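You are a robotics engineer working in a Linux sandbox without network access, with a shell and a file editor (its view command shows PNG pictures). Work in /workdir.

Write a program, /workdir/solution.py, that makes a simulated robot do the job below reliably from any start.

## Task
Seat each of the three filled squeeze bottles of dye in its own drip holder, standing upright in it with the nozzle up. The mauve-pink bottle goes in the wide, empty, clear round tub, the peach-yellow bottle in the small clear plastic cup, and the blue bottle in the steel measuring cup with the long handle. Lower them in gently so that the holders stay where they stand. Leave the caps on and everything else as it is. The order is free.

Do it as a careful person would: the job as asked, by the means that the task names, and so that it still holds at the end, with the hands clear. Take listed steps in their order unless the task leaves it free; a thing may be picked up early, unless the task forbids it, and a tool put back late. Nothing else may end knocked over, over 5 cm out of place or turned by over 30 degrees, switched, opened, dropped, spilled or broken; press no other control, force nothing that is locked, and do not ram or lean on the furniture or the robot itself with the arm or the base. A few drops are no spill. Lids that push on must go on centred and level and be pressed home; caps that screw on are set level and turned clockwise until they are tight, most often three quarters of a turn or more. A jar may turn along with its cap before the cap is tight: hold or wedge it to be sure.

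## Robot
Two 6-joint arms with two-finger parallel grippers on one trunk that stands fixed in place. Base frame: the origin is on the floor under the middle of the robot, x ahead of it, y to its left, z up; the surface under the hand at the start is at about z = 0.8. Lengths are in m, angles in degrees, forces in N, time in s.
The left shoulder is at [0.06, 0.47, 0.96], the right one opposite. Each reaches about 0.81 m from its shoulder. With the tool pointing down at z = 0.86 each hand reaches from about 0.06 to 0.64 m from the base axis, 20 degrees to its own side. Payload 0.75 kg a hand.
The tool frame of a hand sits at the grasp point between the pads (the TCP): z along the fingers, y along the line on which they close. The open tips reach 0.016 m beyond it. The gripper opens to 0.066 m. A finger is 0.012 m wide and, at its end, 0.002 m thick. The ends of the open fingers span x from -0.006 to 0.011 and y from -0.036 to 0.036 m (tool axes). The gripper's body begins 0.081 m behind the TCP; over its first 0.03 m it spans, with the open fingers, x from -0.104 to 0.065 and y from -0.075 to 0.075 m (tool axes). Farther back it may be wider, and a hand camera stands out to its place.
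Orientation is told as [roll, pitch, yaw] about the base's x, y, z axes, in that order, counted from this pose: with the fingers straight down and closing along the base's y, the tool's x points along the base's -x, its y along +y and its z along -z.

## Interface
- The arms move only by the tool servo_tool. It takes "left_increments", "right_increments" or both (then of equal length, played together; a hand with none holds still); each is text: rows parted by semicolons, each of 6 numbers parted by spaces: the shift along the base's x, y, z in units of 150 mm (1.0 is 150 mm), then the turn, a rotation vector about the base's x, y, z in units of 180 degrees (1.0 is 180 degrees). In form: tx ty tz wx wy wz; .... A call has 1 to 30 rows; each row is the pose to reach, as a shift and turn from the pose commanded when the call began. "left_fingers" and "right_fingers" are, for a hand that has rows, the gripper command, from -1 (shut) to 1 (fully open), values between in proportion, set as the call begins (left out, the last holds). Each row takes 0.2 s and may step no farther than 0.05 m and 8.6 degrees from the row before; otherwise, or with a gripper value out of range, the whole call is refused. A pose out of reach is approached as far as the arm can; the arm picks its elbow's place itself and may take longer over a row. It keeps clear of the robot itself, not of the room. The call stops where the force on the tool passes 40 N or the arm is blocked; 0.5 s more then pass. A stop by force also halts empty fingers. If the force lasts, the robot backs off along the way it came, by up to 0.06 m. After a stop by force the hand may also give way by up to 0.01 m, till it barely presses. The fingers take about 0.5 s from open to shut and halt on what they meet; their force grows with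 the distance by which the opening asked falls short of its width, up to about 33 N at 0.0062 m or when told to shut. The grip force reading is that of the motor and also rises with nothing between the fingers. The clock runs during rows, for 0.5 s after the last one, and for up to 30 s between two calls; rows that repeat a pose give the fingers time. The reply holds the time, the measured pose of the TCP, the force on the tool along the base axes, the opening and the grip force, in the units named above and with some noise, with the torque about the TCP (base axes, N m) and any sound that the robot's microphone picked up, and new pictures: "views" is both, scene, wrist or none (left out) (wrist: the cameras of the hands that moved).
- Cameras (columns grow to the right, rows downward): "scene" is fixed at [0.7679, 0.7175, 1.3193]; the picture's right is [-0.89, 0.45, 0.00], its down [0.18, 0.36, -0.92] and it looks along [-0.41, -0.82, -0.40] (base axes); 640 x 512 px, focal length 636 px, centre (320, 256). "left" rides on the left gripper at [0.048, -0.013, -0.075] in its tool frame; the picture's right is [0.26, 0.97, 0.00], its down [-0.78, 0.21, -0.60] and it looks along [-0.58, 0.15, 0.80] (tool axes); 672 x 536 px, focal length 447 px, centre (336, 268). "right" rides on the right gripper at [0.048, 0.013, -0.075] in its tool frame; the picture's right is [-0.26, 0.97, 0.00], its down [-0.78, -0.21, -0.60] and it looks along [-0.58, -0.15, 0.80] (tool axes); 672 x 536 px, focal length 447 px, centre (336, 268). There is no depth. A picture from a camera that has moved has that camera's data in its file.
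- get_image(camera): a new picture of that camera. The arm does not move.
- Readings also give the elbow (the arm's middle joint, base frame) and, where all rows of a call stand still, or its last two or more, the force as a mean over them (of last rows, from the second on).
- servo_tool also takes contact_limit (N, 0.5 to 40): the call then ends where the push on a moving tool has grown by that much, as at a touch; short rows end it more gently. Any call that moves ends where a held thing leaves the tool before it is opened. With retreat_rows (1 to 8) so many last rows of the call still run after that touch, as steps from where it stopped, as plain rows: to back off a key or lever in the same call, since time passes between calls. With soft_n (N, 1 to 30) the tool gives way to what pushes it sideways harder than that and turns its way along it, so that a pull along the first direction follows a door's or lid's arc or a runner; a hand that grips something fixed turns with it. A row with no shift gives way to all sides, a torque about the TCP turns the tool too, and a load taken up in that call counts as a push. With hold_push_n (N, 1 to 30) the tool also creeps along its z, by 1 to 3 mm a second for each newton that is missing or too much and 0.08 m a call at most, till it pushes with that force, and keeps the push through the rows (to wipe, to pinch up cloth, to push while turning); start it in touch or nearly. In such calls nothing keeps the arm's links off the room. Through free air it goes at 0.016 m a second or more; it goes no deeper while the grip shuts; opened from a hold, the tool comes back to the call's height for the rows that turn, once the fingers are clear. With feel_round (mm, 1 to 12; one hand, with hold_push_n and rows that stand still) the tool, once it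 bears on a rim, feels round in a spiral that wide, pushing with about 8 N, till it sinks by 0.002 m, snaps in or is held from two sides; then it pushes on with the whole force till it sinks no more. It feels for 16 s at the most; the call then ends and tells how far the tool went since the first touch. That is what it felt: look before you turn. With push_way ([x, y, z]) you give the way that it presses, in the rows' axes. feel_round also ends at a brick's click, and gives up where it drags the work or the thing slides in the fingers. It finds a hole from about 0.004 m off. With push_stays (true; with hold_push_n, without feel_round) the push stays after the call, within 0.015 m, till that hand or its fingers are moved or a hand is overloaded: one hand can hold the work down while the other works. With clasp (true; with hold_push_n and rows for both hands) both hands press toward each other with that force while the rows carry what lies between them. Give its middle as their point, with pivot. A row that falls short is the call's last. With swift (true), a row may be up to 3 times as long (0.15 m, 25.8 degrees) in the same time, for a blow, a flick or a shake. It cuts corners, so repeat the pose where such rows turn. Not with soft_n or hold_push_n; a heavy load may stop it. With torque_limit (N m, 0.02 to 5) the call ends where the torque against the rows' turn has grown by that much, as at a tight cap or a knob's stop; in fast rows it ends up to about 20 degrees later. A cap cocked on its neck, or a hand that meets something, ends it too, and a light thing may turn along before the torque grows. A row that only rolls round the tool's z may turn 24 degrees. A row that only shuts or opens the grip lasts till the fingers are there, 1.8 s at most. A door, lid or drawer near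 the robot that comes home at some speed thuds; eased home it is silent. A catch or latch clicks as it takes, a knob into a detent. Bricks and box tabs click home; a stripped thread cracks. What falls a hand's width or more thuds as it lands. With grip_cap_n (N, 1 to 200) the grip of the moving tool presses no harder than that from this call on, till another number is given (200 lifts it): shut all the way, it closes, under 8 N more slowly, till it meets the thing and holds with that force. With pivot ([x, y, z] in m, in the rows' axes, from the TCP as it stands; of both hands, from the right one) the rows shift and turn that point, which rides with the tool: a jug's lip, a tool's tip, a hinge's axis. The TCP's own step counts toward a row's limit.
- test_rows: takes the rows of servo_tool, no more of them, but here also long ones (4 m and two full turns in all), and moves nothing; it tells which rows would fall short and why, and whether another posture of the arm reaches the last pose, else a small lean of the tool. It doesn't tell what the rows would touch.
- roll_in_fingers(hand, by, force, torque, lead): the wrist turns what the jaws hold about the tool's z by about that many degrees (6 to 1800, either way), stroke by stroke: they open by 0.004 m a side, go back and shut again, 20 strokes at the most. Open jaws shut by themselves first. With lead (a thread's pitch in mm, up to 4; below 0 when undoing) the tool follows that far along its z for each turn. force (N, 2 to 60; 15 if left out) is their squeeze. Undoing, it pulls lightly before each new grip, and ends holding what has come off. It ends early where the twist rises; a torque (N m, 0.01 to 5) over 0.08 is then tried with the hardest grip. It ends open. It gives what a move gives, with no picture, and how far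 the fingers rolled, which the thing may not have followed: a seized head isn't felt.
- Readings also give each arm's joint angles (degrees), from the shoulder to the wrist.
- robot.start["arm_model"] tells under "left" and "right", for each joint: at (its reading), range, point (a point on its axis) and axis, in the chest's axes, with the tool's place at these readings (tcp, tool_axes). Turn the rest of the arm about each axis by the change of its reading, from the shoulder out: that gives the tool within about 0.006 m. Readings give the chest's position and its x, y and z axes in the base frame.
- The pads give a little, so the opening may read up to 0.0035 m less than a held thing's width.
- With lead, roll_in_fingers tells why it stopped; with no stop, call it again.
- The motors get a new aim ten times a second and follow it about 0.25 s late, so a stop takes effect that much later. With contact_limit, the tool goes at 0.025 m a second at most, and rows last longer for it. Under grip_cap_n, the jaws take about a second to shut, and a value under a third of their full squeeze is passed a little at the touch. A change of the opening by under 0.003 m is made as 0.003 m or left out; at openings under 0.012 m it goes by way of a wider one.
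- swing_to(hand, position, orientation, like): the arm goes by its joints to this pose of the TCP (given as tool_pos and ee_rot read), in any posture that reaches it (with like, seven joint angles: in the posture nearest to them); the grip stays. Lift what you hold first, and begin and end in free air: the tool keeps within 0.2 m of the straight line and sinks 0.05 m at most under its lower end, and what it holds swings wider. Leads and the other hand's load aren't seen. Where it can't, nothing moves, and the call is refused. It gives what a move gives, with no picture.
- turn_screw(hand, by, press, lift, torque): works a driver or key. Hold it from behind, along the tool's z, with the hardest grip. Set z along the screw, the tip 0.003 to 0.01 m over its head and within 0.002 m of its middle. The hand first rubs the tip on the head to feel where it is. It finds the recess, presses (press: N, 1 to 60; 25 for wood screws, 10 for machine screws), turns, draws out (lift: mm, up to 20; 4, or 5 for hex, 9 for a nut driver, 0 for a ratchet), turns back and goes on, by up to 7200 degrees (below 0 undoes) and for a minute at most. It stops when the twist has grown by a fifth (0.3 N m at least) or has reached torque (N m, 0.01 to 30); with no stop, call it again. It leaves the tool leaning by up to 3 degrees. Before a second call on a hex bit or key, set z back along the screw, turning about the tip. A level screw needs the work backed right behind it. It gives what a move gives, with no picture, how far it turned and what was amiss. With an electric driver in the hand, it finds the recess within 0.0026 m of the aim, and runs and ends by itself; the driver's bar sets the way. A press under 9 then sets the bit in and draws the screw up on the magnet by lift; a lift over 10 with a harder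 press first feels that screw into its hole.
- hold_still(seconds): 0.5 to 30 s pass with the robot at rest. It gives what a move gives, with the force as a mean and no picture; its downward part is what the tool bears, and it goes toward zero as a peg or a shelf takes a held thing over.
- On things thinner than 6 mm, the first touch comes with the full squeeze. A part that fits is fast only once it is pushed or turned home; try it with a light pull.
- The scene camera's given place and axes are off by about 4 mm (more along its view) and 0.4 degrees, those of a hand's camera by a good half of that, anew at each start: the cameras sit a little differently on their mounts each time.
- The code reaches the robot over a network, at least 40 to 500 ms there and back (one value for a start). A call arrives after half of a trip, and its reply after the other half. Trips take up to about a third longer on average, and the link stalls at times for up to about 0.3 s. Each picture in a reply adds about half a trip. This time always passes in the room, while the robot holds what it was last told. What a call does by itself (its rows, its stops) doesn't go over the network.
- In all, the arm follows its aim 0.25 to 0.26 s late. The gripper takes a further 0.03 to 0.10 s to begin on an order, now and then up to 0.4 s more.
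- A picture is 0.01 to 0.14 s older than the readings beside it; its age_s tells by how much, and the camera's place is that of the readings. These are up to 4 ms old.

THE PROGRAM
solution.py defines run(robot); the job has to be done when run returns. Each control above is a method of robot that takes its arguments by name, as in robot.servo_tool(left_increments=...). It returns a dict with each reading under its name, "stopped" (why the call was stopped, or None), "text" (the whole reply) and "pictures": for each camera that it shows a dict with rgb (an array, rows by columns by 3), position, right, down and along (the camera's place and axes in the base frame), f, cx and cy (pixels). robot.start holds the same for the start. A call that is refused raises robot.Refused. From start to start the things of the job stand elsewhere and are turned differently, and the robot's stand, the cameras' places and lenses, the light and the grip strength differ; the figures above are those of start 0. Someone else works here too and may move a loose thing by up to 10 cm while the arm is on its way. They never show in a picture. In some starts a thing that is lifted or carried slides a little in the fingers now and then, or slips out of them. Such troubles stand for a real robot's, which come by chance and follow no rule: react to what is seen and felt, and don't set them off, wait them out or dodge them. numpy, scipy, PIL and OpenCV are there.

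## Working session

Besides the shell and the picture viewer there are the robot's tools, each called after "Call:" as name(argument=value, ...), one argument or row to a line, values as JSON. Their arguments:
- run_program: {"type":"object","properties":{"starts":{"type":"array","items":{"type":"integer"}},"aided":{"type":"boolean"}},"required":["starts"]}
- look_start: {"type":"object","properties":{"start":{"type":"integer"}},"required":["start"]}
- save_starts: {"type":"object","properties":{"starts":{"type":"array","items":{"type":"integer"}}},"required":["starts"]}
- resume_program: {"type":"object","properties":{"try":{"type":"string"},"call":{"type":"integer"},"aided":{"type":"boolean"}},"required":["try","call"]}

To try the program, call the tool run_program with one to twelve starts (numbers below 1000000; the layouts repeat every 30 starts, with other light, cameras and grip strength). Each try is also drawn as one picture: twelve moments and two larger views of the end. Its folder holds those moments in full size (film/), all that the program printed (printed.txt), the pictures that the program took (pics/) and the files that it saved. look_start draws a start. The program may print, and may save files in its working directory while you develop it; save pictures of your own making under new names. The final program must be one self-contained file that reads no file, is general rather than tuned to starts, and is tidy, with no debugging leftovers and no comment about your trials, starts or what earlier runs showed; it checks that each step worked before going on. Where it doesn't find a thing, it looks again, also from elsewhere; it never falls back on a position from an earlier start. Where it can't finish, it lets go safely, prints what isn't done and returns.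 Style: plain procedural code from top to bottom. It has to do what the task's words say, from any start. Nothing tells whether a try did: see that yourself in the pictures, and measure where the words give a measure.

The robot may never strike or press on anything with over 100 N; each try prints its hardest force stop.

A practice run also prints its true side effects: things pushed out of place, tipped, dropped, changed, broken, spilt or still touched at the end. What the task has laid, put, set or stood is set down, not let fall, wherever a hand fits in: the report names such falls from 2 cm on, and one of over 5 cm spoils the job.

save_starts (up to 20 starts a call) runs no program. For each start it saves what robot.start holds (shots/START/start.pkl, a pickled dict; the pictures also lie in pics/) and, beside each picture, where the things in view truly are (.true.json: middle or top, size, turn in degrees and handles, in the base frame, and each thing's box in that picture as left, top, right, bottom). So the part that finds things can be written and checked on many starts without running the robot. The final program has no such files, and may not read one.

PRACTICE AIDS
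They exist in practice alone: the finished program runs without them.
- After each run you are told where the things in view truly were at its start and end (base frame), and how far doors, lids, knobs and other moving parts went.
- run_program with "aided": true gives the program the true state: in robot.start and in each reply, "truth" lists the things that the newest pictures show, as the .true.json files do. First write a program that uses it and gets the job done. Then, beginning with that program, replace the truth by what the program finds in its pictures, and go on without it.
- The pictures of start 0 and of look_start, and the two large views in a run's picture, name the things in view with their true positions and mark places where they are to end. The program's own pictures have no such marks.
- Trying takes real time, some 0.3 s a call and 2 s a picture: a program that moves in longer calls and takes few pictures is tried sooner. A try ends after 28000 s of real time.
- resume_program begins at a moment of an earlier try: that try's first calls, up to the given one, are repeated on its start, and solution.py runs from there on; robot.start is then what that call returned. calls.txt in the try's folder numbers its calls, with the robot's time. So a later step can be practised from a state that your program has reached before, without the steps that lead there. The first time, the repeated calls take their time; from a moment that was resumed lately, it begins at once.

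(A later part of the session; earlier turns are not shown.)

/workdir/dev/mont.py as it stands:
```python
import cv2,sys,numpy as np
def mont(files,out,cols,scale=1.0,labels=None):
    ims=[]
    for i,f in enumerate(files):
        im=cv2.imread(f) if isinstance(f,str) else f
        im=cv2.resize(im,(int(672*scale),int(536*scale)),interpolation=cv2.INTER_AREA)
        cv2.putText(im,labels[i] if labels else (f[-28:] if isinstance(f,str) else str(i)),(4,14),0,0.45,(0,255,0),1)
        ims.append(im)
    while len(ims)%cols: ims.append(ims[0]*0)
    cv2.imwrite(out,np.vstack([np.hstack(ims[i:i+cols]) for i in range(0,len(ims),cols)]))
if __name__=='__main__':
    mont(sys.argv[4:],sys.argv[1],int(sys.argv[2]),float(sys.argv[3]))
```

View /workdir/view/a.png

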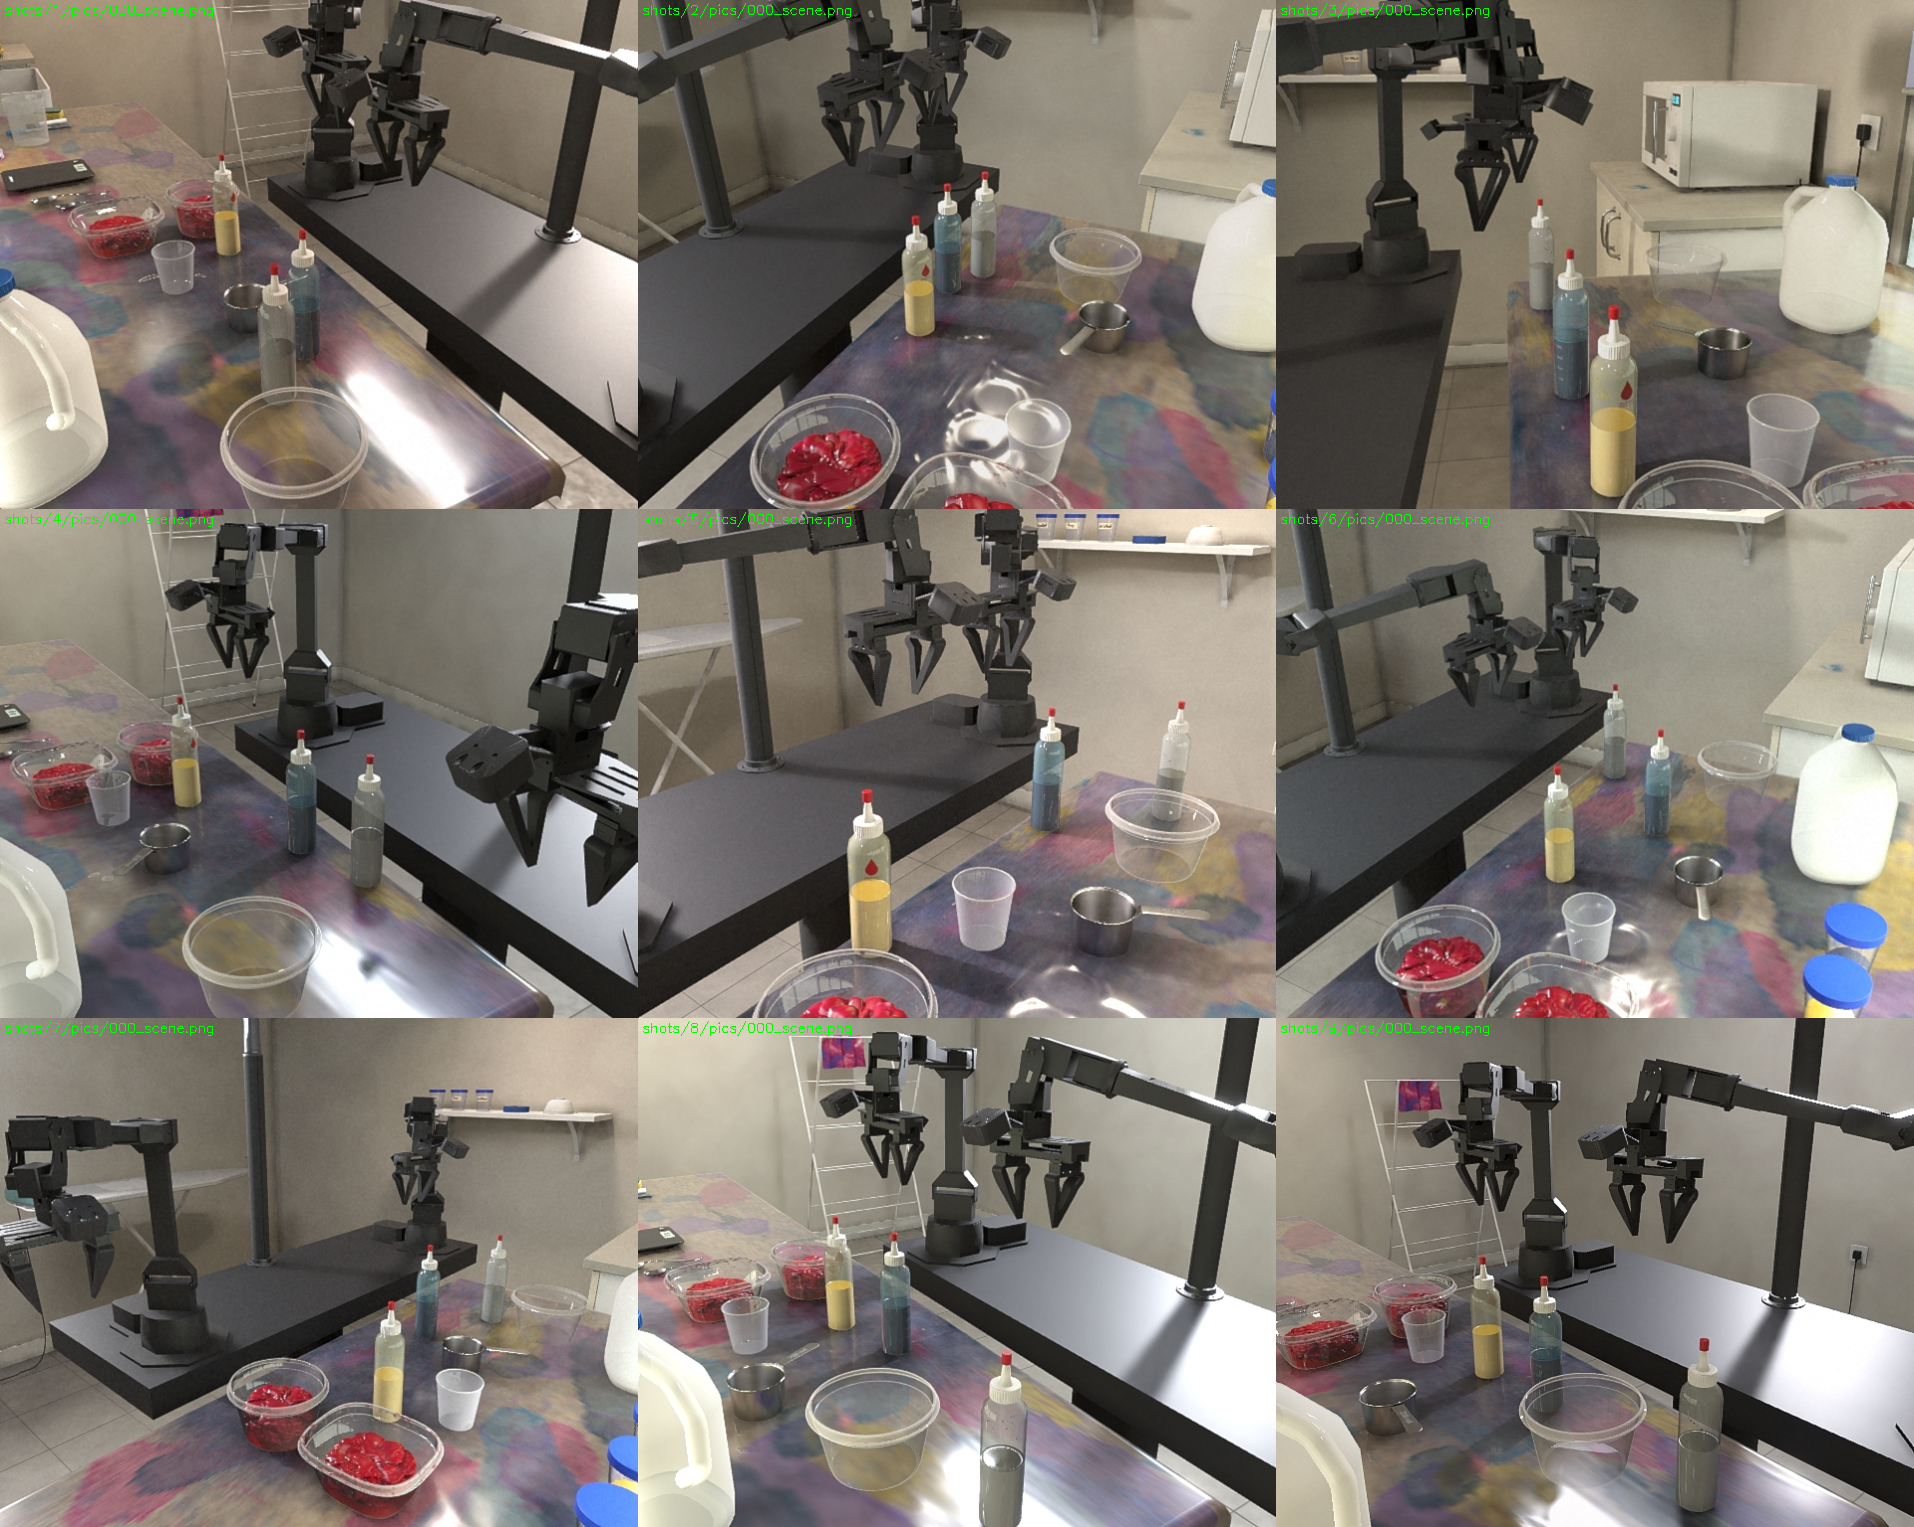

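```bash
cd /workdir; python3 -c "
import cv2,numpy as np
def crop(f,x0,y0,x1,y1,s): return cv2.resize(cv2.imread(f)[y0:y1,x0:x1],None,fx=s,fy=s,interpolation=cv2.INTER_CUBIC)
a=crop('shots/3/pics/000_scene.png',220,190,560,505,3)
b=crop('shots/5/pics/000_scene.png',190,190,600,505,3)
cv2.imwrite('view/a.png',np.hstack([a,b])[:,:2000])
"
python3 dev/mont.py view/b.png 3 0.8 shots/{1,2,3}/pics/000_right.png shots/{1,2,3}/pics/000_left.png
```

```text
(no output)
```

View /workdir/view/a.png

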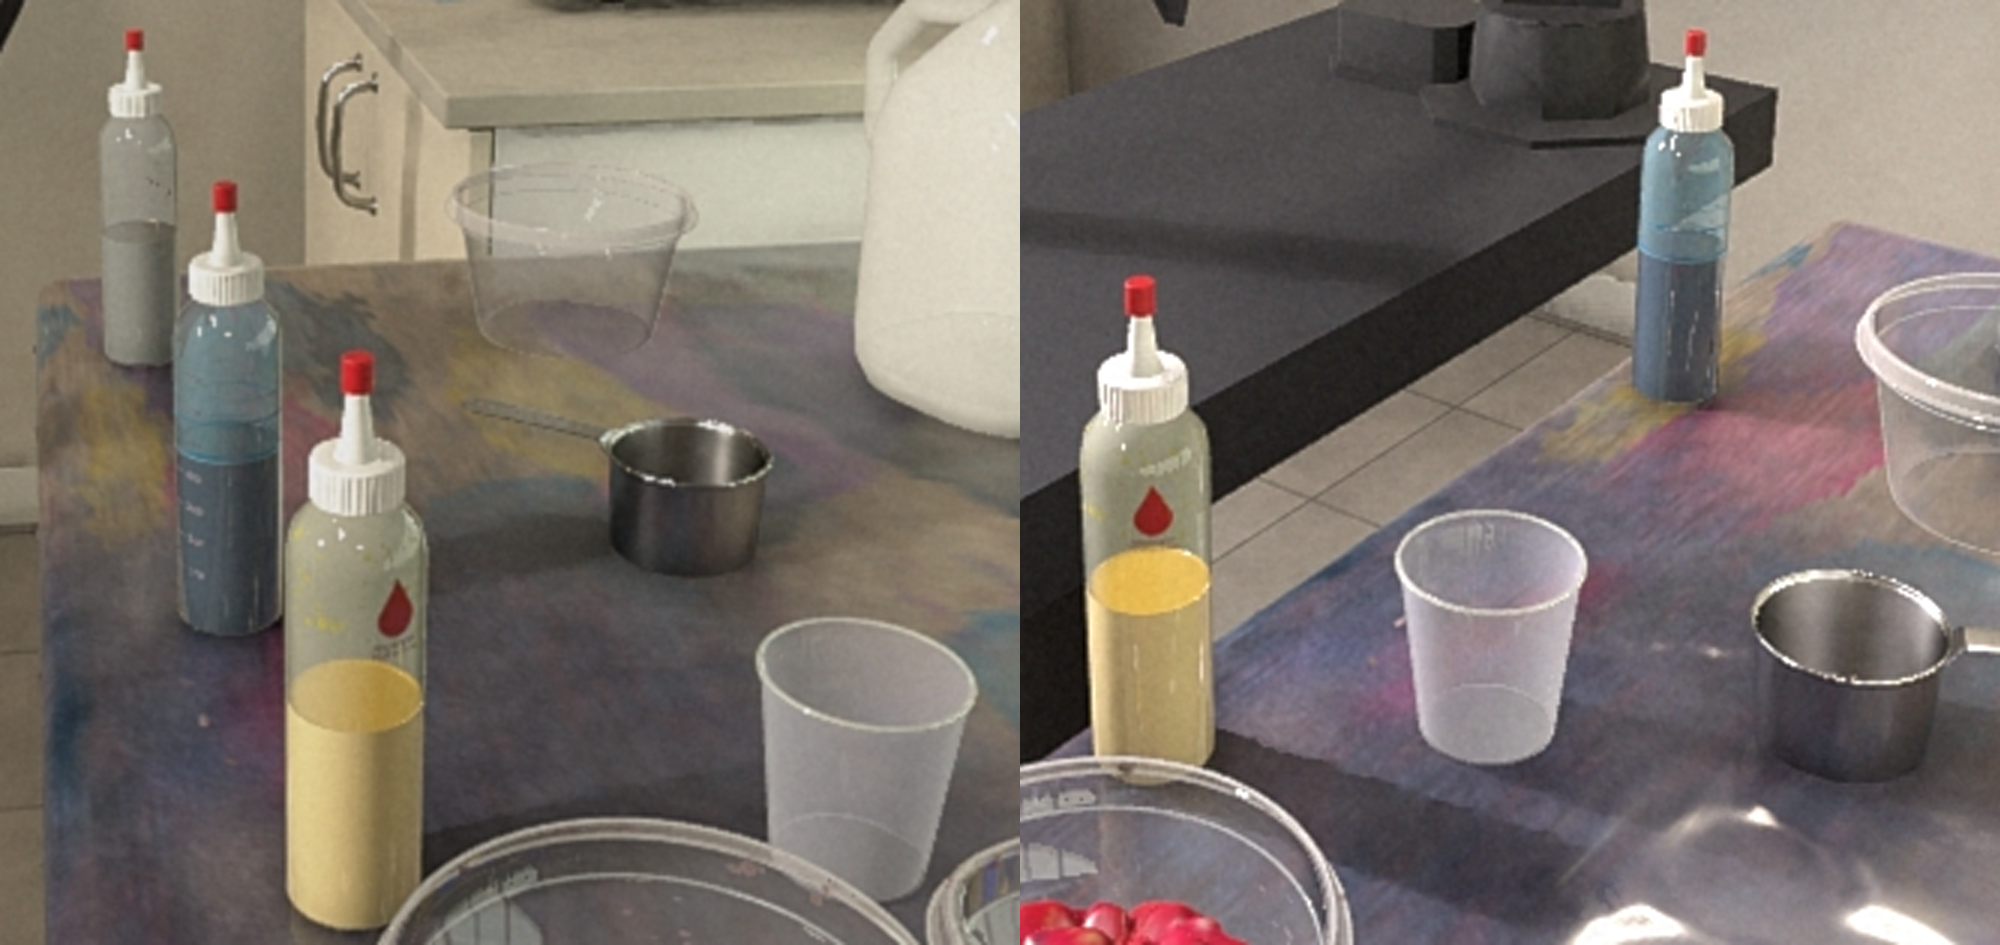

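View /workdir/view/b.png

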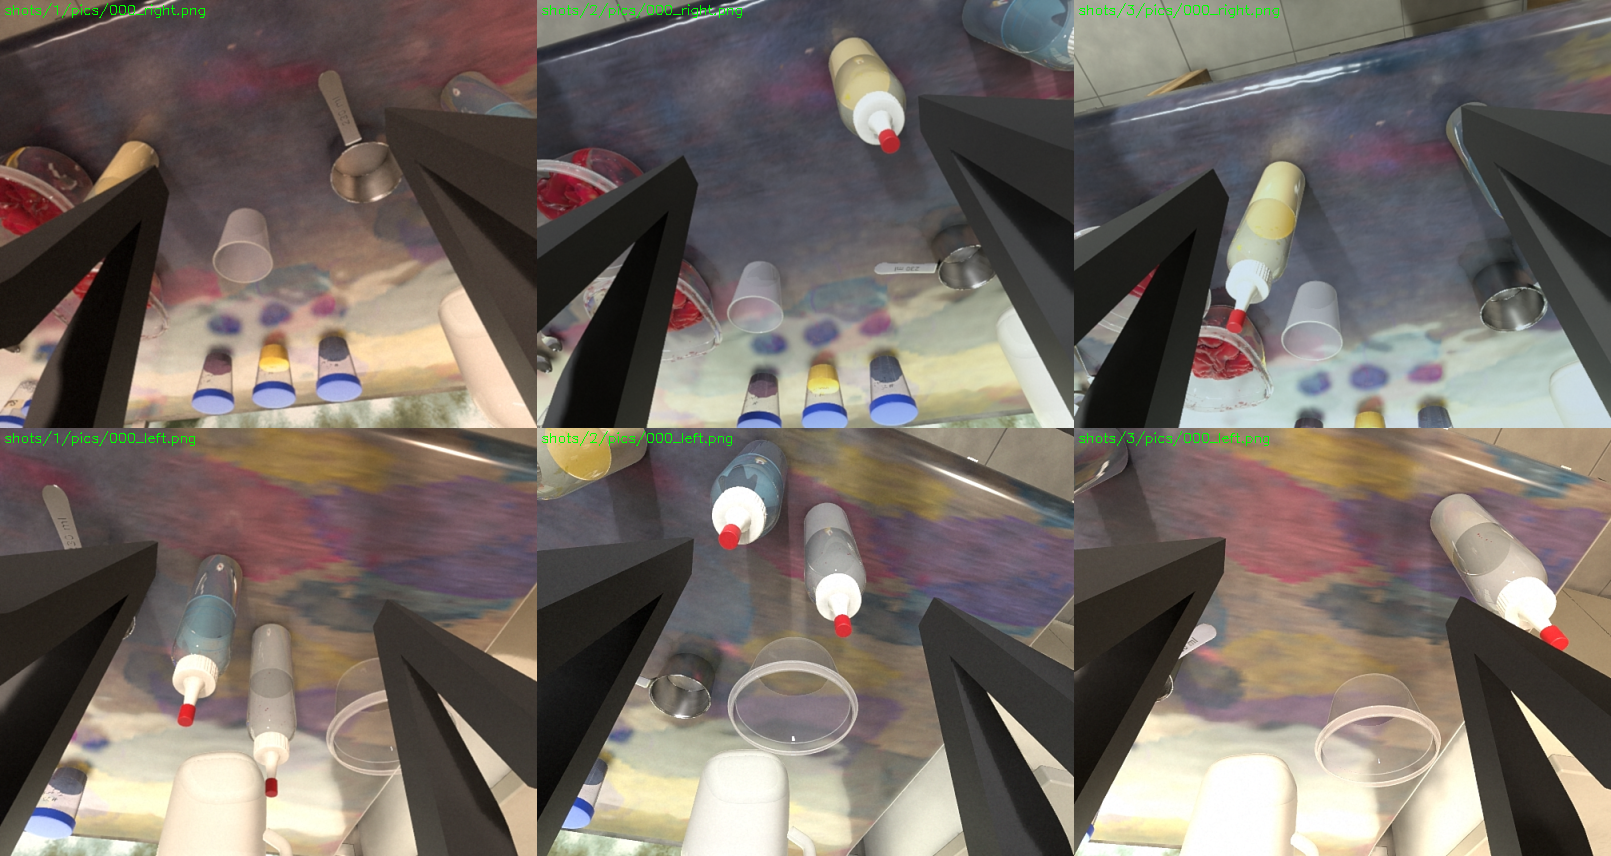

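```bash
cd /workdir; cat > dev/common.py <<'E'
import json,pickle,glob,os,sys
import numpy as np, cv2
from scipy.spatial.transform import Rotation as Rot
from scipy.optimize import least_squares
np.set_printoptions(precision=4,suppress=True,linewidth=160)
def load(s): return pickle.load(open(f'/workdir/shots/{s}/start.pkl','rb'))
def truth(s,c): return json.load(open(f'/workdir/shots/{s}/pics/000_{c}.true.json'))['things']
def camR(p): return np.array([p['right'],p['down'],p['along']]).T
def proj(p,X,R=None,t=None):
    R=camR(p) if R is None else R; t=p['position'] if t is None else t
    c=(np.asarray(X)-t)@R
    return np.stack([p['cx']+p['f']*c[...,0]/c[...,2],p['cy']+p['f']*c[...,1]/c[...,2]],-1)
E
cat > dev/t1.py <<'E'
from common import *
for s in range(20):
    st=load(s)
    for c in ['scene','left','right']:
        p=st['pictures'][c]
        out=[]
        for t in truth(s,c):
            if t['name']=='red nozzle tip' and t.get('box'):
                b=t['box'];u=proj(p,t['centre'])
                out.append((np.array([(b[0]+b[2])/2,(b[1]+b[3])/2])-u).round(1))
        print(s,c,p['f'],p['rgb'].shape,out)
st=load(0)
for h in ['left','right']:
    m=st['arm_model'][h]; P=np.array(m['point']); print(np.linalg.norm(np.diff(np.vstack([P,m['tcp']]),axis=0),axis=1))
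E
python3 dev/t1.py
```

```text
0 scene 635.6 (512, 640, 3) [array([4.1, 2.2]), array([4.3, 2.2]), array([4.1, 2.3])]
0 left 447.2 (536, 672, 3) [array([ 8.8, 14.6]), array([-7.2, -6.4])]
0 right 447.2 (536, 672, 3) [array([18.2,  8.5])]
1 scene 601.5 (512, 640, 3) [array([4.8, 1.6]), array([4.6, 1.5]), array([4.3, 0.7])]
1 left 447.2 (536, 672, 3) [array([31.2,  3.9]), array([31.7, -4.1])]
1 right 447.2 (536, 672, 3) []
2 scene 559.8 (512, 640, 3) [array([ 0.1, -2.5]), array([-0.3, -2.2]), array([ 0.2, -2.5])]
2 left 447.2 (536, 672, 3) [array([0.6, 4.5]), array([-5.4, 14. ])]
2 right 447.2 (536, 672, 3) [array([-4.4,  2.2])]
3 scene 623.0 (512, 640, 3) [array([2.1, 4.1]), array([1.3, 4.5]), array([1.3, 5.9])]
3 left 447.2 (536, 672, 3) [array([-7. , -6.2])]
3 right 447.2 (536, 672, 3) [array([-10. ,  17.2])]
4 scene 703.4 (512, 640, 3) [array([-0.8,  2.5]), array([-1.1,  2.4]), array([-1. ,  2.7])]
4 left 447.2 (536, 672, 3) []
4 right 447.2 (536, 672, 3) []
5 scene 634.1 (512, 640, 3) [array([-2.7,  4.2]), array([-2.5,  2.2]), array([-3.7,  5.1])]
5 left 447.2 (536, 672, 3) [array([ 9.7, -1. ])]
5 right 447.2 (536, 672, 3) [array([12.6, 27.6])]
6 scene 703.4 (512, 640, 3) [array([ 1. , -1.3]), array([1.2, 0. ]), array([ 1.4, -0.8])]
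6 left 447.2 (536, 672, 3) [array([18.6, 11.3])]
6 right 447.2 (536, 672, 3) [array([-0.2,  9.5])]
7 scene 547.2 (512, 640, 3) [array([ 2.4, -2.7])]
7 left 447.2 (536, 672, 3) [array([ 8.9, 17. ])]
7 right 447.2 (536, 672, 3) []
8 scene 631.3 (512, 640, 3) [array([ 0.7, -0.8]), array([ 1.1, -1.5]), array([ 0.3, -0.1])]
8 left 447.2 (536, 672, 3) [array([-34.5, -16.1])]
8 right 447.2 (536, 672, 3) [array([-10.8,   5.5])]
9 scene 604.1 (512, 640, 3) [array([0.3, 1.5]), array([0.3, 1.7]), array([0.5, 1. ])]
9 left 447.2 (536, 672, 3) []
9 right 447.2 (536, 672, 3) []
10 scene 703.4 (512, 640, 3) [array([-4.8,  0.5]), array([-5.7,  0.9]), array([-4.4,  0.4])]
10 left 447.2 (536, 672, 3) [array([22.,  3.]), array([ 1.2, 13.8])]
10 right 447.2 (536, 672, 3) [array([-2.8, -4.8])]
11 scene 621.3 (512, 640, 3) [array([-0.2,  0.4]), array([-0.3, -0.5]), array([ 0.7, -1.4])]
11 left 447.2 (536, 672, 3) [array([15.5,  5.6])]
11 right 447.2 (536, 672, 3) [array([ 0.2, -0.7])]
12 scene 621.6 (512, 640, 3) [array([-3.3, -0.4]), array([-2.4,  1.5]), array([-3. , -0.2])]
12 left 447.2 (536, 672, 3) [array([-22.2, -31.5]), array([-26.5,  -6.3])]
12 right 447.2 (536, 672, 3) [array([-7.5, 19.6])]
13 scene 695.0 (512, 640, 3) [array([-0.1,  6.8]), array([-0.7,  5.9]), array([0.6, 7.2])]
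13 left 447.2 (536, 672, 3) [array([10.9,  8.5])]
13 right 447.2 (536, 672, 3) [array([12.8, -3. ])]
14 scene 703.4 (512, 640, 3) [array([-1.2,  2.1]), array([-0.9,  2.9]), array([-0.4,  1.1])]
14 left 447.2 (536, 672, 3) [array([-6.2, 22.6])]
14 right 447.2 (536, 672, 3) [array([-11. ,  34.8]), array([-21.5,  -7.8])]
15 scene 562.0 (512, 640, 3) [array([6.8, 7.6]), array([6.5, 7.2]), array([7.2, 8.6])]
15 left 447.2 (536, 672, 3) [array([16.3, -3.8]), array([16.5, -1. ])]
15 right 447.2 (536, 672, 3) [array([-22.9,  -2.2])]
16 scene 604.1 (512, 640, 3) [array([1.9, 1.6]), array([2. , 0.3]), array([2.1, 2.7])]
16 left 447.2 (536, 672, 3) []
16 right 447.2 (536, 672, 3) [array([-10.4,  -6.5])]
17 scene 544.2 (512, 640, 3) [array([-0.4,  4.4]), array([-1.2,  4.8])]
17 left 447.2 (536, 672, 3) [array([-12.1, -16.4])]
17 right 447.2 (536, 672, 3) []
18 scene 574.3 (512, 640, 3) [array([-3.3, -0.4]), array([-5.1,  0.1]), array([-4. , -0.1])]
18 left 447.2 (536, 672, 3) [array([12.4, 10.3])]
18 right 447.2 (536, 672, 3) [array([-1.7, 15.2])]
19 scene 562.4 (512, 640, 3) [array([0.8, 2.1]), array([0.6, 1.3]), array([-0.5,  0.9])]
19 left 447.2 (536, 672, 3) []
19 right 447.2 (536, 672, 3) [array([22.8, -3. ])]
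[0.048  0.     0.3058 0.2001 0.1    0.1048 0.095 ]
[0.0481 0.     0.3059 0.2    0.1    0.1048 0.095 ]
```

```bash
cd /workdir; cat > dev/kin.py <<'E'
import numpy as np, cv2
from scipy.spatial.transform import Rotation as Rot
SHOULDER={'left':np.array([0.06,0.47,0.96]),'right':np.array([0.06,-0.47,0.96])}
DOWN=np.diag([-1.,1.,-1.])
UPPER,FORE,HAND,CRANK=0.3059,0.300,0.1998,np.radians(11.31)
def rx(a): c,s=np.cos(a),np.sin(a); return np.array([[1,0,0],[0,c,-s],[0,s,c]])
def ry(a): c,s=np.cos(a),np.sin(a); return np.array([[c,0,s],[0,1,0],[-s,0,c]])
def rz(a): c,s=np.cos(a),np.sin(a); return np.array([[c,-s,0],[s,c,0],[0,0,1]])
def tool_axes(az,pitch): return rz(az)@ry(pitch-np.pi/2)@DOWN
def fk(hand,q):
    q=np.radians(np.array(q,float)); 
    if len(q)==7: q=q[[0,1,3,4,5,6]]
    if hand=='left': q=q*[-1,1,1,-1,1,-1]
    A=rz(q[0])@ry(q[1]); e=SHOULDER[hand]+A@[0.06,0,0.3]
    B=A@ry(q[2]); w=e+B@[0,0,FORE]
    R=B@rz(q[3])@ry(q[4])@rz(q[5])
    return w+HAND*R[:,2],R,e,w
def ik(hand,p,R):
    w=p-HAND*R[:,2]; d=w-SHOULDER[hand]; r=np.hypot(d[0],d[1]); L=np.linalg.norm(d)
    c=(L*L-UPPER**2-FORE**2)/(2*UPPER*FORE)
    if abs(c)>1: return None
    b=np.arccos(c); q0=np.arctan2(d[1],d[0])
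    q1=np.arctan2(r,d[2])-np.arctan2(FORE*np.sin(b),UPPER+FORE*np.cos(b))-CRANK; q2=b+CRANK
    M=(rz(q0)@ry(q1+q2)).T@R
    q4=np.arccos(np.clip(M[2,2],-1,1)); q3=np.arctan2(M[1,2],M[0,2]); q5=np.arctan2(M[2,1],-M[2,0])
    if abs(q3)>np.pi/2: q3-=np.sign(q3)*np.pi; q4=-q4; q5-=np.sign(q5)*np.pi
    q=np.degrees([q0,q1,q2,q3,q4,q5])
    return q*[-1,1,1,-1,1,-1] if hand=='left' else q
def pose(r,hand):
    return np.array(r[hand+'_tool_pos']),Rot.from_euler('xyz',r[hand+'_ee_rot'],degrees=True).as_matrix()@DOWN
def rows_to(p0,R0,way,step=0.035,turn=7.0):
    rows=[];p,R=p0,R0
    for p1,R1 in way:
        w=Rot.from_matrix(R1@R.T).as_rotvec()
        n=int(max(1,np.ceil(np.linalg.norm(p1-p)/step),np.ceil(np.degrees(np.linalg.norm(w))/turn)))
        for k in range(1,n+1):
            Rk=Rot.from_rotvec(w*k/n).as_matrix()@R
            rows.append((p+(p1-p)*k/n,Rk))
        p,R=p1,R1
    return rows
def fmt(rows,p0,R0):
    return '; '.join(' '.join('%.5f'%v for v in np.r_[(p-p0)/0.15,Rot.from_matrix(R@R0.T).as_rotvec()/np.pi]) for p,R in rows)
E
cat > dev/t2.py <<'E'
from common import *
from kin import *
for s in range(4):
    st=load(s)
    for h in ['left','right']:
        p,R=pose(st,h); q=st['arm_model'][h]['at']; P,Rf,e,w=fk(h,q)
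        c=st['pictures'][h]
        print(p-P,Rot.from_matrix(R@Rf.T).as_rotvec(degrees=True),ik(h,p,R)-np.array(q)[[0,1,3,4,5,6]], Rf.T@(c['position']-P), (Rf.T@camR(c)).T.ravel())
for s in range(20):
    T={t['name']:t for t in truth(s,'scene')}
    m=T['measuring cup']; a=np.radians(m['yaw']); mc=np.array(m['centre'][:2])-0.0425*np.array([np.cos(a),np.sin(a)])
    o=[]
    for b,h in [('fuchsia dye bottle',T['clean dye tub']['centre'][:2]),('yellow dye bottle',T['clear mixing cup']['centre'][:2]),('turquoise dye bottle',mc)]:
        for arm in ['left','right']:
            S=SHOULDER[arm][:2]
            o.append('%s %.2f %.2f'%(arm[0],np.linalg.norm(T[b]['centre'][:2]-S),np.linalg.norm(h-S)))
    print(s,' | '.join(o),mc)
E
python3 dev/t2.py
```

```text
[-0.0003  0.0003  0.    ] [-0.0053 -0.0628  0.0079] [ 0.0338 -0.1202  0.1505 -0.0453 -0.0747  0.0326] [ 0.0473 -0.0118 -0.0756] [ 0.2553  0.9669  0.0004 -0.7761  0.2052 -0.5964 -0.5767  0.152   0.8026]
[-0.0001 -0.0001  0.0001] [-0.0096 -0.0521  0.0063] [ 0.0295 -0.0508  0.062  -0.0536 -0.0283  0.0041] [ 0.0466  0.0118 -0.0763] [-0.2582  0.9661  0.0003 -0.7756 -0.207  -0.5964 -0.5761 -0.1542  0.8027]
[0.     0.0003 0.0001] [ 0.0062 -0.0847  0.0287] [ 0.0099 -0.0839  0.0902 -0.0774 -0.0432  0.0254] [ 0.0487 -0.0122 -0.0757] [ 0.2558  0.9667 -0.0001 -0.7757  0.2052 -0.5968 -0.577   0.1527  0.8024]
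[-0.0004 -0.0004  0.0002] [-0.0128 -0.0629 -0.0737] [ 0.0505 -0.1187  0.1173 -0.0619 -0.0189  0.1071] [ 0.049   0.0134 -0.0763] [-0.2578  0.9662  0.0001 -0.7752 -0.2067 -0.5969 -0.5767 -0.154   0.8023]
[-0.0001  0.0003  0.0003] [-0.0223 -0.0022 -0.0094] [-0.0094 -0.0744  0.0517  0.0094  0.0023 -0.016 ] [ 0.0472 -0.0123 -0.0758] [ 0.2566  0.9666 -0.0001 -0.7757  0.2059 -0.5966 -0.5765  0.1532  0.8026]
[-0.0002 -0.0004  0.0002] [ 0.0178 -0.07   -0.0809] [ 0.029  -0.1285  0.1495 -0.0526 -0.0714  0.0955] [ 0.0474  0.0114 -0.0761] [-0.2572  0.9663 -0.0001 -0.7754 -0.2063 -0.5968 -0.5768 -0.1535  0.8024]
[-0.0002  0.0002  0.0001] [ 0.0095 -0.0098 -0.0114] [ 0.0091 -0.0444  0.0282 -0.0138  0.0172 -0.0041] [ 0.0474 -0.0128 -0.0754] [ 0.2565  0.9666 -0.0009 -0.7741  0.2049 -0.5989 -0.5788  0.1542  0.8008]
[-0.0002 -0.0003  0.0001] [-0.0319 -0.056  -0.0109] [ 0.0314 -0.0735  0.0709 -0.0647  0.002   0.0334] [ 0.048   0.0112 -0.076 ] [-0.257   0.9664 -0.0025 -0.7741 -0.2073 -0.5981 -0.5786 -0.1518  0.8014]
0 l 0.45 0.56 | r 0.68 0.87 | l 0.61 0.89 | r 0.47 0.54 | l 0.37 0.75 | r 0.68 0.72 [ 0.6278 -0.0233]
1 l 0.54 0.51 | r 0.75 0.91 | l 0.85 0.83 | r 0.36 0.53 | l 0.53 0.65 | r 0.64 0.58 [ 0.4546 -0.0512]
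2 l 0.43 0.57 | r 0.67 0.80 | l 0.60 0.90 | r 0.48 0.57 | l 0.47 0.69 | r 0.59 0.74 [0.5976 0.0344]
3 l 0.33 0.59 | r 0.83 0.96 | l 0.77 0.88 | r 0.41 0.57 | l 0.58 0.71 | r 0.54 0.72 [0.6006 0.0127]
4 l 0.48 0.56 | r 0.56 0.81 | l 0.89 0.96 | r 0.36 0.49 | l 0.61 0.78 | r 0.45 0.55 [ 0.5142 -0.1654]
5 l 0.44 0.56 | r 0.91 0.78 | l 0.76 0.72 | r 0.35 0.48 | l 0.41 0.72 | r 0.69 0.63 [ 0.5385 -0.064 ]
6 l 0.37 0.59 | r 0.77 0.93 | l 0.72 0.92 | r 0.51 0.55 | l 0.61 0.82 | r 0.72 0.72 [ 0.6677 -0.0811]
7 l 0.51 0.61 | r 0.73 0.80 | l 0.93 0.93 | r 0.46 0.57 | l 0.59 0.74 | r 0.54 0.57 [ 0.5115 -0.117 ]
8 l 0.47 0.62 | r 0.83 0.73 | l 0.86 0.94 | r 0.39 0.55 | l 0.71 0.82 | r 0.44 0.67 [ 0.6282 -0.1184]
9 l 0.38 0.52 | r 0.80 0.70 | l 0.73 0.87 | r 0.44 0.42 | l 0.60 0.81 | r 0.54 0.62 [ 0.5856 -0.1423]
10 l 0.48 0.61 | r 0.81 0.75 | l 0.81 0.92 | r 0.34 0.52 | l 0.52 0.79 | r 0.58 0.62 [ 0.5774 -0.132 ]
11 l 0.36 0.57 | r 0.77 0.88 | l 0.78 0.91 | r 0.35 0.59 | l 0.52 0.69 | r 0.62 0.56 [ 0.4705 -0.0864]
12 l 0.56 0.68 | r 0.72 0.86 | l 0.85 1.00 | r 0.42 0.63 | l 0.73 0.91 | r 0.65 0.73 [ 0.7217 -0.1577]
13 l 0.40 0.63 | r 0.79 0.78 | l 0.70 0.80 | r 0.35 0.51 | l 0.42 0.65 | r 0.63 0.51 [ 0.3904 -0.0871]
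14 l 0.44 0.58 | r 0.81 0.91 | l 0.84 0.89 | r 0.45 0.53 | l 0.57 0.70 | r 0.51 0.53 [ 0.447  -0.1075]
15 l 0.49 0.63 | r 0.68 0.75 | l 0.80 0.95 | r 0.44 0.56 | l 0.55 0.80 | r 0.61 0.62 [ 0.5807 -0.1394]
16 l 0.26 0.50 | r 0.86 0.91 | l 0.78 0.85 | r 0.41 0.53 | l 0.51 0.65 | r 0.58 0.61 [ 0.4767 -0.0312]
17 l 0.44 0.57 | r 0.84 0.87 | l 0.90 1.02 | r 0.51 0.60 | l 0.49 0.72 | r 0.61 0.56 [ 0.4848 -0.1096]
18 l 0.40 0.53 | r 0.76 0.95 | l 0.65 0.84 | r 0.48 0.66 | l 0.43 0.64 | r 0.66 0.66 [0.5071 0.0101]
19 l 0.30 0.59 | r 0.89 0.81 | l 0.73 0.88 | r 0.37 0.72 | l 0.61 0.72 | r 0.59 0.56 [ 0.4874 -0.109 ]
```

```bash
cd /workdir; cat > dev/exp1.py <<'E'
import pickle
LOG=[]
def run(robot):
    S={'r':robot.start}
    LOG.append(('start',robot.start))
    T={t['name']:t for t in robot.start['truth']} if isinstance(robot.start['truth'],list) else None
    if T is None: print(robot.start['truth']); T={t['name']:t for t in robot.start['truth']['things']}
    cmd={h:(pose(robot.start,h)[0],tool_axes(0,np.pi/2)) for h in SHOULDER}
    def go(h,way,tag,views='none',step=0.035,**kw):
        p0,R0=cmd[h]
        rows=rows_to(p0,R0,way,step)
        rows+=[rows[-1]]
        while rows:
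            part,rows=rows[:30],rows[30:]
            r=robot.servo_tool(**{h+'_increments':fmt(part,*cmd[h])},views=views if not rows else 'none',**kw)
            cmd[h]=part[-1]
        p,R=pose(r,h)
        print(tag,h,'t',r['clock'],'err',((p-cmd[h][0])*1000).round(1),Rot.from_matrix(R@cmd[h][1].T).as_rotvec(degrees=True).round(1),'F',r[h+'_force'],'gap',r[h+'_finger_gap'],r[h+'_finger_force'],r['stopped'],r[h+'_joint angles'])
        LOG.append((tag,r)); S['r']=r
        return r
    def polar(h,az,rad,z,pitch,daz=0):
        az=np.radians(az); p=SHOULDER[h]+[rad*np.cos(az),rad*np.sin(az),0]; p[2]=z
        return p,tool_axes(az+np.radians(daz),np.radians(pitch))
    go('left',[polar('left',0,0.25,1.12,90)],'look','wrist')
    for a in [(50,0.35,1.12,90),(50,0.2,1.12,90),(30,0.25,1.12,75),(45,0.3,1.08,60),(45,0.4,1.1,60),(70,0.45,1.12,70,-40),(20,0.45,1.12,70,40),(35,0.2,1.1,55)]:
        go('right',[polar('right',*a)],'look','wrist')
    b=np.array(T['yellow dye bottle']['centre']); c=np.array(T['clear mixing cup']['centre'])
    h='right'; az=np.arctan2(*(b-SHOULDER[h])[1::-1]); R=tool_axes(az,np.radians(40)); u=np.array([np.cos(az),np.sin(az),0])
    g=np.array([b[0],b[1],0.93])
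    go(h,[(g-0.13*u+[0,0,0.05],R)],'pre1','both')
    go(h,[(g-0.08*u+[0,0,0.01],R)],'pre2','both')
    go(h,[(g-0.04*u,R)],'pre3','wrist')
    go(h,[(g,R)],'at','both',step=0.015)
    go(h,[(g,R)]*5,'shut','both',right_fingers=-1,grip_cap_n=12)
    print(S['r']['text']); print(S['r']['truth'])
    go(h,[(g+[0,0,0.11],R)],'lift','both',step=0.02)
    az=np.arctan2(*(c-SHOULDER[h])[1::-1]); R=tool_axes(az,np.radians(40)); u=np.array([np.cos(az),np.sin(az),0])
    g=np.array([c[0],c[1],0.93])
    go(h,[(g+[0,0,0.11],R)],'over','both',step=0.02)
    print(S['r']['truth'])
    go('left',[polar('left',-50,0.4,1.2,70)],'obs','both')
    go('left',[polar('left',-54,0.6,1.14,60)],'obs','both')
    go(h,[(g+[0,0,0.06],R)],'down','both',step=0.01)
    print(S['r']['truth'])
    go(h,[(g+[0,0,-0.01],R)],'down','both',step=0.01,contact_limit=4)
    print(S['r']['text'])
    LOG.append(('obs',robot.get_image(camera='left')))
    r=robot.hold_still(seconds=1); print(r['text'])
    r=robot.servo_tool(right_increments='0 0 0 0 0 0;0 0 0 0 0 0;0 0 0 0 0 0',right_fingers=1,views='both'); LOG.append(('open',r)); print(r['text'])
    cmd[h]=pose(r,h)
    go(h,[(cmd[h][0]-0.08*u+[0,0,0.04],R)],'back','both',step=0.02)
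    pickle.dump(LOG,open('log.pkl','wb'))
E
cat dev/kin.py dev/exp1.py > solution.py
```

```text
(no output)
```

Call:
run_program(
  starts=[3],
  aided=true,
)

```text
start 3: the program ran to its end; ended at 57 s after 24 calls; force stops 0; side effects: none; picture: runs/002_start3/film.png
truly, at the start (base frame, m): yellow dye bottle middle [0.392, -0.229, 0.885], turned -13.0 degrees; clear mixing cup middle [0.577, -0.237, 0.84], turned -131.0 degrees; fuchsia dye bottle middle [0.348, 0.31, 0.885], turned -10.0 degrees; clean dye tub middle [0.624, 0.312, 0.846], turned -84.0 degrees; turquoise dye bottle middle [0.369, -0.022, 0.885], turned -70.0 degrees; measuring cup middle [0.568, 0.04, 0.826], turned 140.0 degrees; red nozzle tip middle [0.348, 0.31, 1.003], turned -10.0 degrees; red nozzle tip middle [0.369, -0.022, 1.003], turned -70.0 degrees; nozzle cap middle [0.348, 0.31, 0.982], turned -10.0 degrees; red nozzle tip middle [0.392, -0.229, 1.003], turned -13.0 degrees; nozzle cap middle [0.369, -0.022, 0.982], turned -70.0 degrees; nozzle cap middle [0.392, -0.229, 0.982], turned -13.0 degrees; round dye tub middle [0.446, -0.401, 0.846], turned -80.0 degrees; pink cloth bundle middle [0.446, -0.402, 0.834]
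truly, at the end (base frame, m): yellow dye bottle middle [0.392, -0.229, 0.885], turned -13.0 degrees; clear mixing cup middle [0.577, -0.237, 0.84], turned -131.0 degrees; fuchsia dye bottle middle [0.348, 0.31, 0.885], turned -10.0 degrees; clean dye tub middle [0.624, 0.312, 0.846], turned -84.0 degrees; turquoise dye bottle middle [0.369, -0.022, 0.885], turned -70.0 degrees; measuring cup middle [0.568, 0.04, 0.826], turned 140.0 degrees; nozzle cap middle [0.392, -0.229, 0.982], turned -13.0 degrees; red nozzle tip middle [0.392, -0.229, 1.003], turned -13.0 degrees; round dye tub middle [0.446, -0.401, 0.846], turned -80.0 degrees; pink cloth bundle middle [0.446, -0.402, 0.834]; square dye tub middle [0.631, -0.404, 0.838], turned -86.0 degrees; red cloth bundle middle [0.631, -0.405, 0.827]; red nozzle tip middle [0.348, 0.31, 1.003], turned -10.0 degrees; jar lid middle [0.92, -0.34, 0.888], turned -90.0 degrees; jar lid middle [0.92, -0.22, 0.888], turned -90.0 degrees
, -14.3]
clock: 50.0
left_tool_pos: [0.4048, -0.0018, 1.1417]
left_ee_rot: [-0.2, -28.5, -53.6]
left_force: [-0.1, 1.6, 2.1]
left_wrist_torque: [0.23, 0.28, -0.02]
left_finger_gap: 0.0661
left_finger_force: 0.1
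left_joint angles: [53.8, 42.4, 0.0, 11.7, 0.1, 97.5, 0.1]
left_elbow: [0.2051, 0.2711, 1.1409]
right_tool_pos: [0.5522, -0.254, 0.9322]
right_ee_rot: [0.2, -49.6, 24.7]
right_force: [2.5, 1.6, 6.3]
right_wrist_torque: [-0.18, 0.45, 0.13]
right_finger_gap: 0.0
right_finger_force: 0.0
right_joint angles: [23.2, 15.8, 0.0, 109.0, 13.4, 5.9, -14.3]
right_elbow: [0.188, -0.4151, 1.233]
right joints allow a turn about the tool's z of: [200.0, -170.0]
chest position: [-0.0, -0.0, 0.9599]
chest axes: [[1.0, 0.0, 0.0], [0.0, 1.0, 0.0], [0.0, 0.0, 1.0]]
clock: 52.3
left_tool_pos: [0.4048, -0.002, 1.1412]
left_ee_rot: [-0.2, -28.4, -53.6]
left_force: [-0.7, 1.7, 2.2]
left_mean force: [-0.65, 1.37, 2.0]
left_wrist_torque: [0.2, 0.26, 0.0]
left_finger_gap: 0.0661
left_finger_force: 0.1
left_joint angles: [53.8, 42.4, 0.0, 11.8, 0.1, 97.4, 0.1]
left_elbow: [0.2051, 0.2711, 1.1409]
right_tool_pos: [0.5519, -0.2545, 0.9315]
right_ee_rot: [0.2, -49.5, 24.7]
right_force: [0.4, -0.5, 4.2]
right_mean force: [1.01, 0.55, 5.62]
right_wrist_torque: [-0.16, 0.33, 0.09]
right_finger_gap: 0.0
right_finger_force: 0.0
right_joint angles: [23.2, 15.8, 0.0, 109.0, 13.4, 5.8, -14.3]
right_elbow: [0.1878, -0.4149, 1.2321]
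chest position: [-0.0, -0.0, 0.9599]
chest axes: [[1.0, 0.0, 0.0], [0.0, 1.0, 0.0], [0.0, 0.0, 1.0]]
clock: 54.9
left_tool_pos: [0.4046, -0.0023, 1.1408]
left_ee_rot: [-0.2, -28.4, -53.7]
left_force: [-0.9, 1.1, 2.5]
left_mean force: [-0.75, 1.34, 2.09]
left_wrist_torque: [0.19, 0.23, -0.03]
left_finger_gap: 0.0661
left_finger_force: 0.0
left_joint angles: [53.8, 42.5, 0.0, 11.7, 0.1, 97.5, 0.1]
left_elbow: [0.206, 0.2711, 1.141]
right_tool_pos: [0.5509, -0.2543, 0.9306]
right_ee_rot: [0.0, -49.1, 25.1]
right_force: [-5.4, -1.5, -0.1]
right_mean force: [-3.1, -0.32, -1.45]
right_wrist_torque: [0.06, -0.33, -0.03]
right_finger_gap: 0.0661
right_finger_force: 0.0
right_joint angles: [23.2, 15.8, 0.0, 109.0, 13.4, 6.3, -14.6]
right_elbow: [0.1878, -0.4149, 1.2321]
right joints allow a turn about the tool's z of: [190.0, -170.0]
chest position: [-0.0, -0.0, 0.9599]
chest axes: [[1.0, 0.0, 0.0], [0.0, 1.0, 0.0], [0.0, 0.0, 1.0]]
back right t 57.1 err [  1.5  -0.4 -10.4] [-0.2  0.7 -0.5] F [13.8, 5.5, -2.0] gap 0.0661 0.0 None [23.3, -0.2, 0.0, 124.6, 3.6, 6.4, -3.8]
```

```bash
cd /workdir; ls runs/002_start3 runs/002_start3/pics | head -80; grep -E "^(look|pre|at|shut|lift|over|obs|down|back)" runs/002_start3/printed.txt | cut -c1-230; cat runs/002_start3/calls.txt | cut -c1-150 | head -30
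```

```text
runs/002_start3:
calls.txt
film
film.png
log.pkl
pics
printed.txt
solution.py

runs/002_start3/pics:
000_left.json
000_left.png
000_right.json
000_right.png
000_scene.json
000_scene.png
001_left.json
001_left.png
002_right.json
002_right.png
004_right.json
004_right.png
005_right.json
005_right.png
006_right.json
006_right.png
008_right.json
008_right.png
009_right.json
009_right.png
010_right.json
010_right.png
012_right.json
012_right.png
013_right.json
013_right.png
013_scene.json
013_scene.png
014_right.json
014_right.png
014_scene.json
014_scene.png
015_right.json
015_right.png
016_right.json
016_right.png
016_scene.json
016_scene.png
017_right.json
017_right.png
017_scene.json
017_scene.png
018_right.json
018_right.png
018_scene.json
018_scene.png
019_right.json
019_right.png
019_scene.json
019_scene.png
020_left.json
020_left.png
020_scene.json
020_scene.png
021_left.json
021_left.png
021_scene.json
021_scene.png
022_right.json
022_right.png
022_scene.json
022_scene.png
023_right.json
023_right.png
023_scene.json
023_scene.png
024_left.json
024_left.png
026_right.json
026_right.png
look left t 2.7 err [ 1.9 -1.8  1. ] [-0.1  1.1 -0.1] F [7.5, -2.2, 1.1] gap 0.0661 0.0 None [0.4, -18.5, 0.0, 97.5, 0.1, 102.1, 0.2]
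look right t 5.3 err [ 3.5  3.1 -2.6] [-0.8  1.1 -0.2] F [9.6, 12.3, 7.6] gap 0.0661 0.0 None [49.7, 1.0, 0.0, 77.8, 0.3, 102.5, 0.0]
look right t 7.4 err [ 3.8 -0.1  6. ] [-0.   0.6 -0.2] F [6.0, 8.1, 6.8] gap 0.0661 0.1 None [48.8, -27.8, 0.0, 103.8, 0.4, 104.5, -0.9]
look right t 9.2 err [ 0.4 -0.5  7.6] [0.1 0.3 0.6] F [-2.0, 0.3, 2.3] gap 0.0661 0.0 None [29.6, -28.8, 0.0, 105.5, 0.4, 88.6, -1.0]
look right t 11.1 err [1.  0.7 4.1] [-0.4  0.9  0.1] F [5.7, 2.6, 7.6] gap 0.0661 0.0 None [44.6, -29.5, 0.0, 117.9, 0.6, 62.5, -0.6]
look right t 12.8 err [-1.  -2.5 -0.6] [-0.3  0.8  0.1] F [-8.0, -9.1, -9.4] gap 0.0661 0.1 None [44.6, -11.2, 0.0, 99.7, 0.7, 62.3, -0.6]
look right t 15.0 err [-0.2 -0.1  2.8] [-0.5  0.3  0.3] F [-2.7, -16.9, -11.7] gap 0.0661 0.0 None [76.2, 9.6, 0.0, 67.9, -14.1, 88.9, 44.4]
look right t 18.3 err [-3.   2.9 -0.4] [-0.1  0.9 -0.1] F [-16.6, -3.3, -12.1] gap 0.0661 0.0 None [14.1, 9.3, 0.0, 68.8, 14.3, 88.6, -44.4]
look right t 20.9 err [1.4 0.8 5.7] [-0.2  0.5  0.3] F [5.8, 0.6, 7.7] gap 0.0661 0.0 None [34.3, -52.2, 0.0, 126.9, 0.7, 70.9, -1.1]
pre1 right t 23.2 err [-1.3  0.2  6.8] [ 0.3 -0.   0.2] F [0.0, 0.1, 8.0] gap 0.0661 0.1 None [35.8, -41.2, 0.0, 152.8, 1.5, 18.4, -1.5]
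pre2 right t 24.8 err [-3.9 -2.2  0.1] [-0.5  0.6  0.1] F [-9.4, -7.4, -0.1] gap 0.0661 0.0 None [35.9, -22.1, 0.0, 151.3, 5.7, 1.7, -5.8]
pre3 right t 26.2 err [-27.5 -20.    7.8] [-0.5  0.8 -0.1] F [-9.3, -7.6, 1.8] gap 0.0661 0.1 None [35.9, -19.4, 0.0, 149.7, 7.5, 0.6, -7.5]
at right t 27.9 err [-27.4 -19.7  10.1] [-0.5  0.6  0. ] F [-9.6, -7.2, 0.8] gap 0.0661 0.0 None [36.0, -11.7, 0.0, 142.3, 6.4, 0.3, -6.5]
shut right t 32.5 err [-26.1 -18.4  11.5] [-0.5  0.6  0.1] F [-6.6, -4.4, -1.6] gap 0.0 0.1 None [36.0, -11.6, 0.0, 141.8, 7.4, 0.6, -7.5]
lift right t 34.9 err [-23.5 -16.9  -0.2] [-0.9  1.8  0.4] F [1.5, -0.7, -10.7] gap 0.0 0.0 None [35.6, -21.4, 0.0, 128.4, 1.9, 25.1, -2.0]
over right t 38.0 err [-27.7 -17.4   6. ] [-0.3  0.7  0.6] F [-13.9, -5.3, -4.4] gap 0.0 0.1 None [23.3, 6.5, 0.0, 97.9, 2.7, 26.5, -3.5]
obs left t 41.2 err [2.3 1.  1.8] [0.4 0.7 0.2] F [-9.6, 12.3, -16.3] gap 0.0661 0.2 None [49.5, 1.1, 0.0, 63.0, 0.3, 96.8, -0.2]
obs left t 43.6 err [-7.7 14.6  0. ] [1.5 1.4 0.4] F [-3.9, 6.3, -1.0] gap 0.0661 0.1 None [53.7, 41.9, 0.0, 12.9, 0.2, 97.2, 0.2]
down right t 46.0 err [-24.5 -17.1  12.6] [-0.1  0.4  0.4] F [1.9, 1.4, 6.8] gap 0.0 0.0 None [23.3, 9.5, 0.0, 102.8, 3.4, 18.1, -4.1]
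down right t 50.0 err [-24.8 -17.   12.2] [-0.   0.4  0.6] F [2.5, 1.6, 6.3] gap 0.0 0.0 None [23.2, 15.8, 0.0, 109.0, 13.4, 5.9, -14.3]
back right t 57.1 err [  1.5  -0.4 -10.4] [-0.2  0.7 -0.5] F [13.8, 5.5, -2.0] gap 0.0661 0.0 None [23.3, -0.2, 0.0, 124.6, 3.6, 6.4, -3.8]
1 2.7 s servo_tool
2 5.3 s servo_tool
3 7.4 s servo_tool
4 9.2 s servo_tool
5 11.1 s servo_tool
6 12.8 s servo_tool
7 15.0 s servo_tool
8 18.3 s servo_tool
9 20.9 s servo_tool
10 23.2 s servo_tool
11 24.8 s servo_tool
12 26.2 s servo_tool
13 27.9 s servo_tool
14 32.5 s servo_tool
15 34.9 s servo_tool
16 38.0 s servo_tool
17 41.2 s servo_tool
18 43.6 s servo_tool
19 46.0 s servo_tool
20 50.0 s servo_tool
21 50.5 s get_image
22 52.3 s hold_still
23 54.9 s servo_tool
24 57.1 s servo_tool
```

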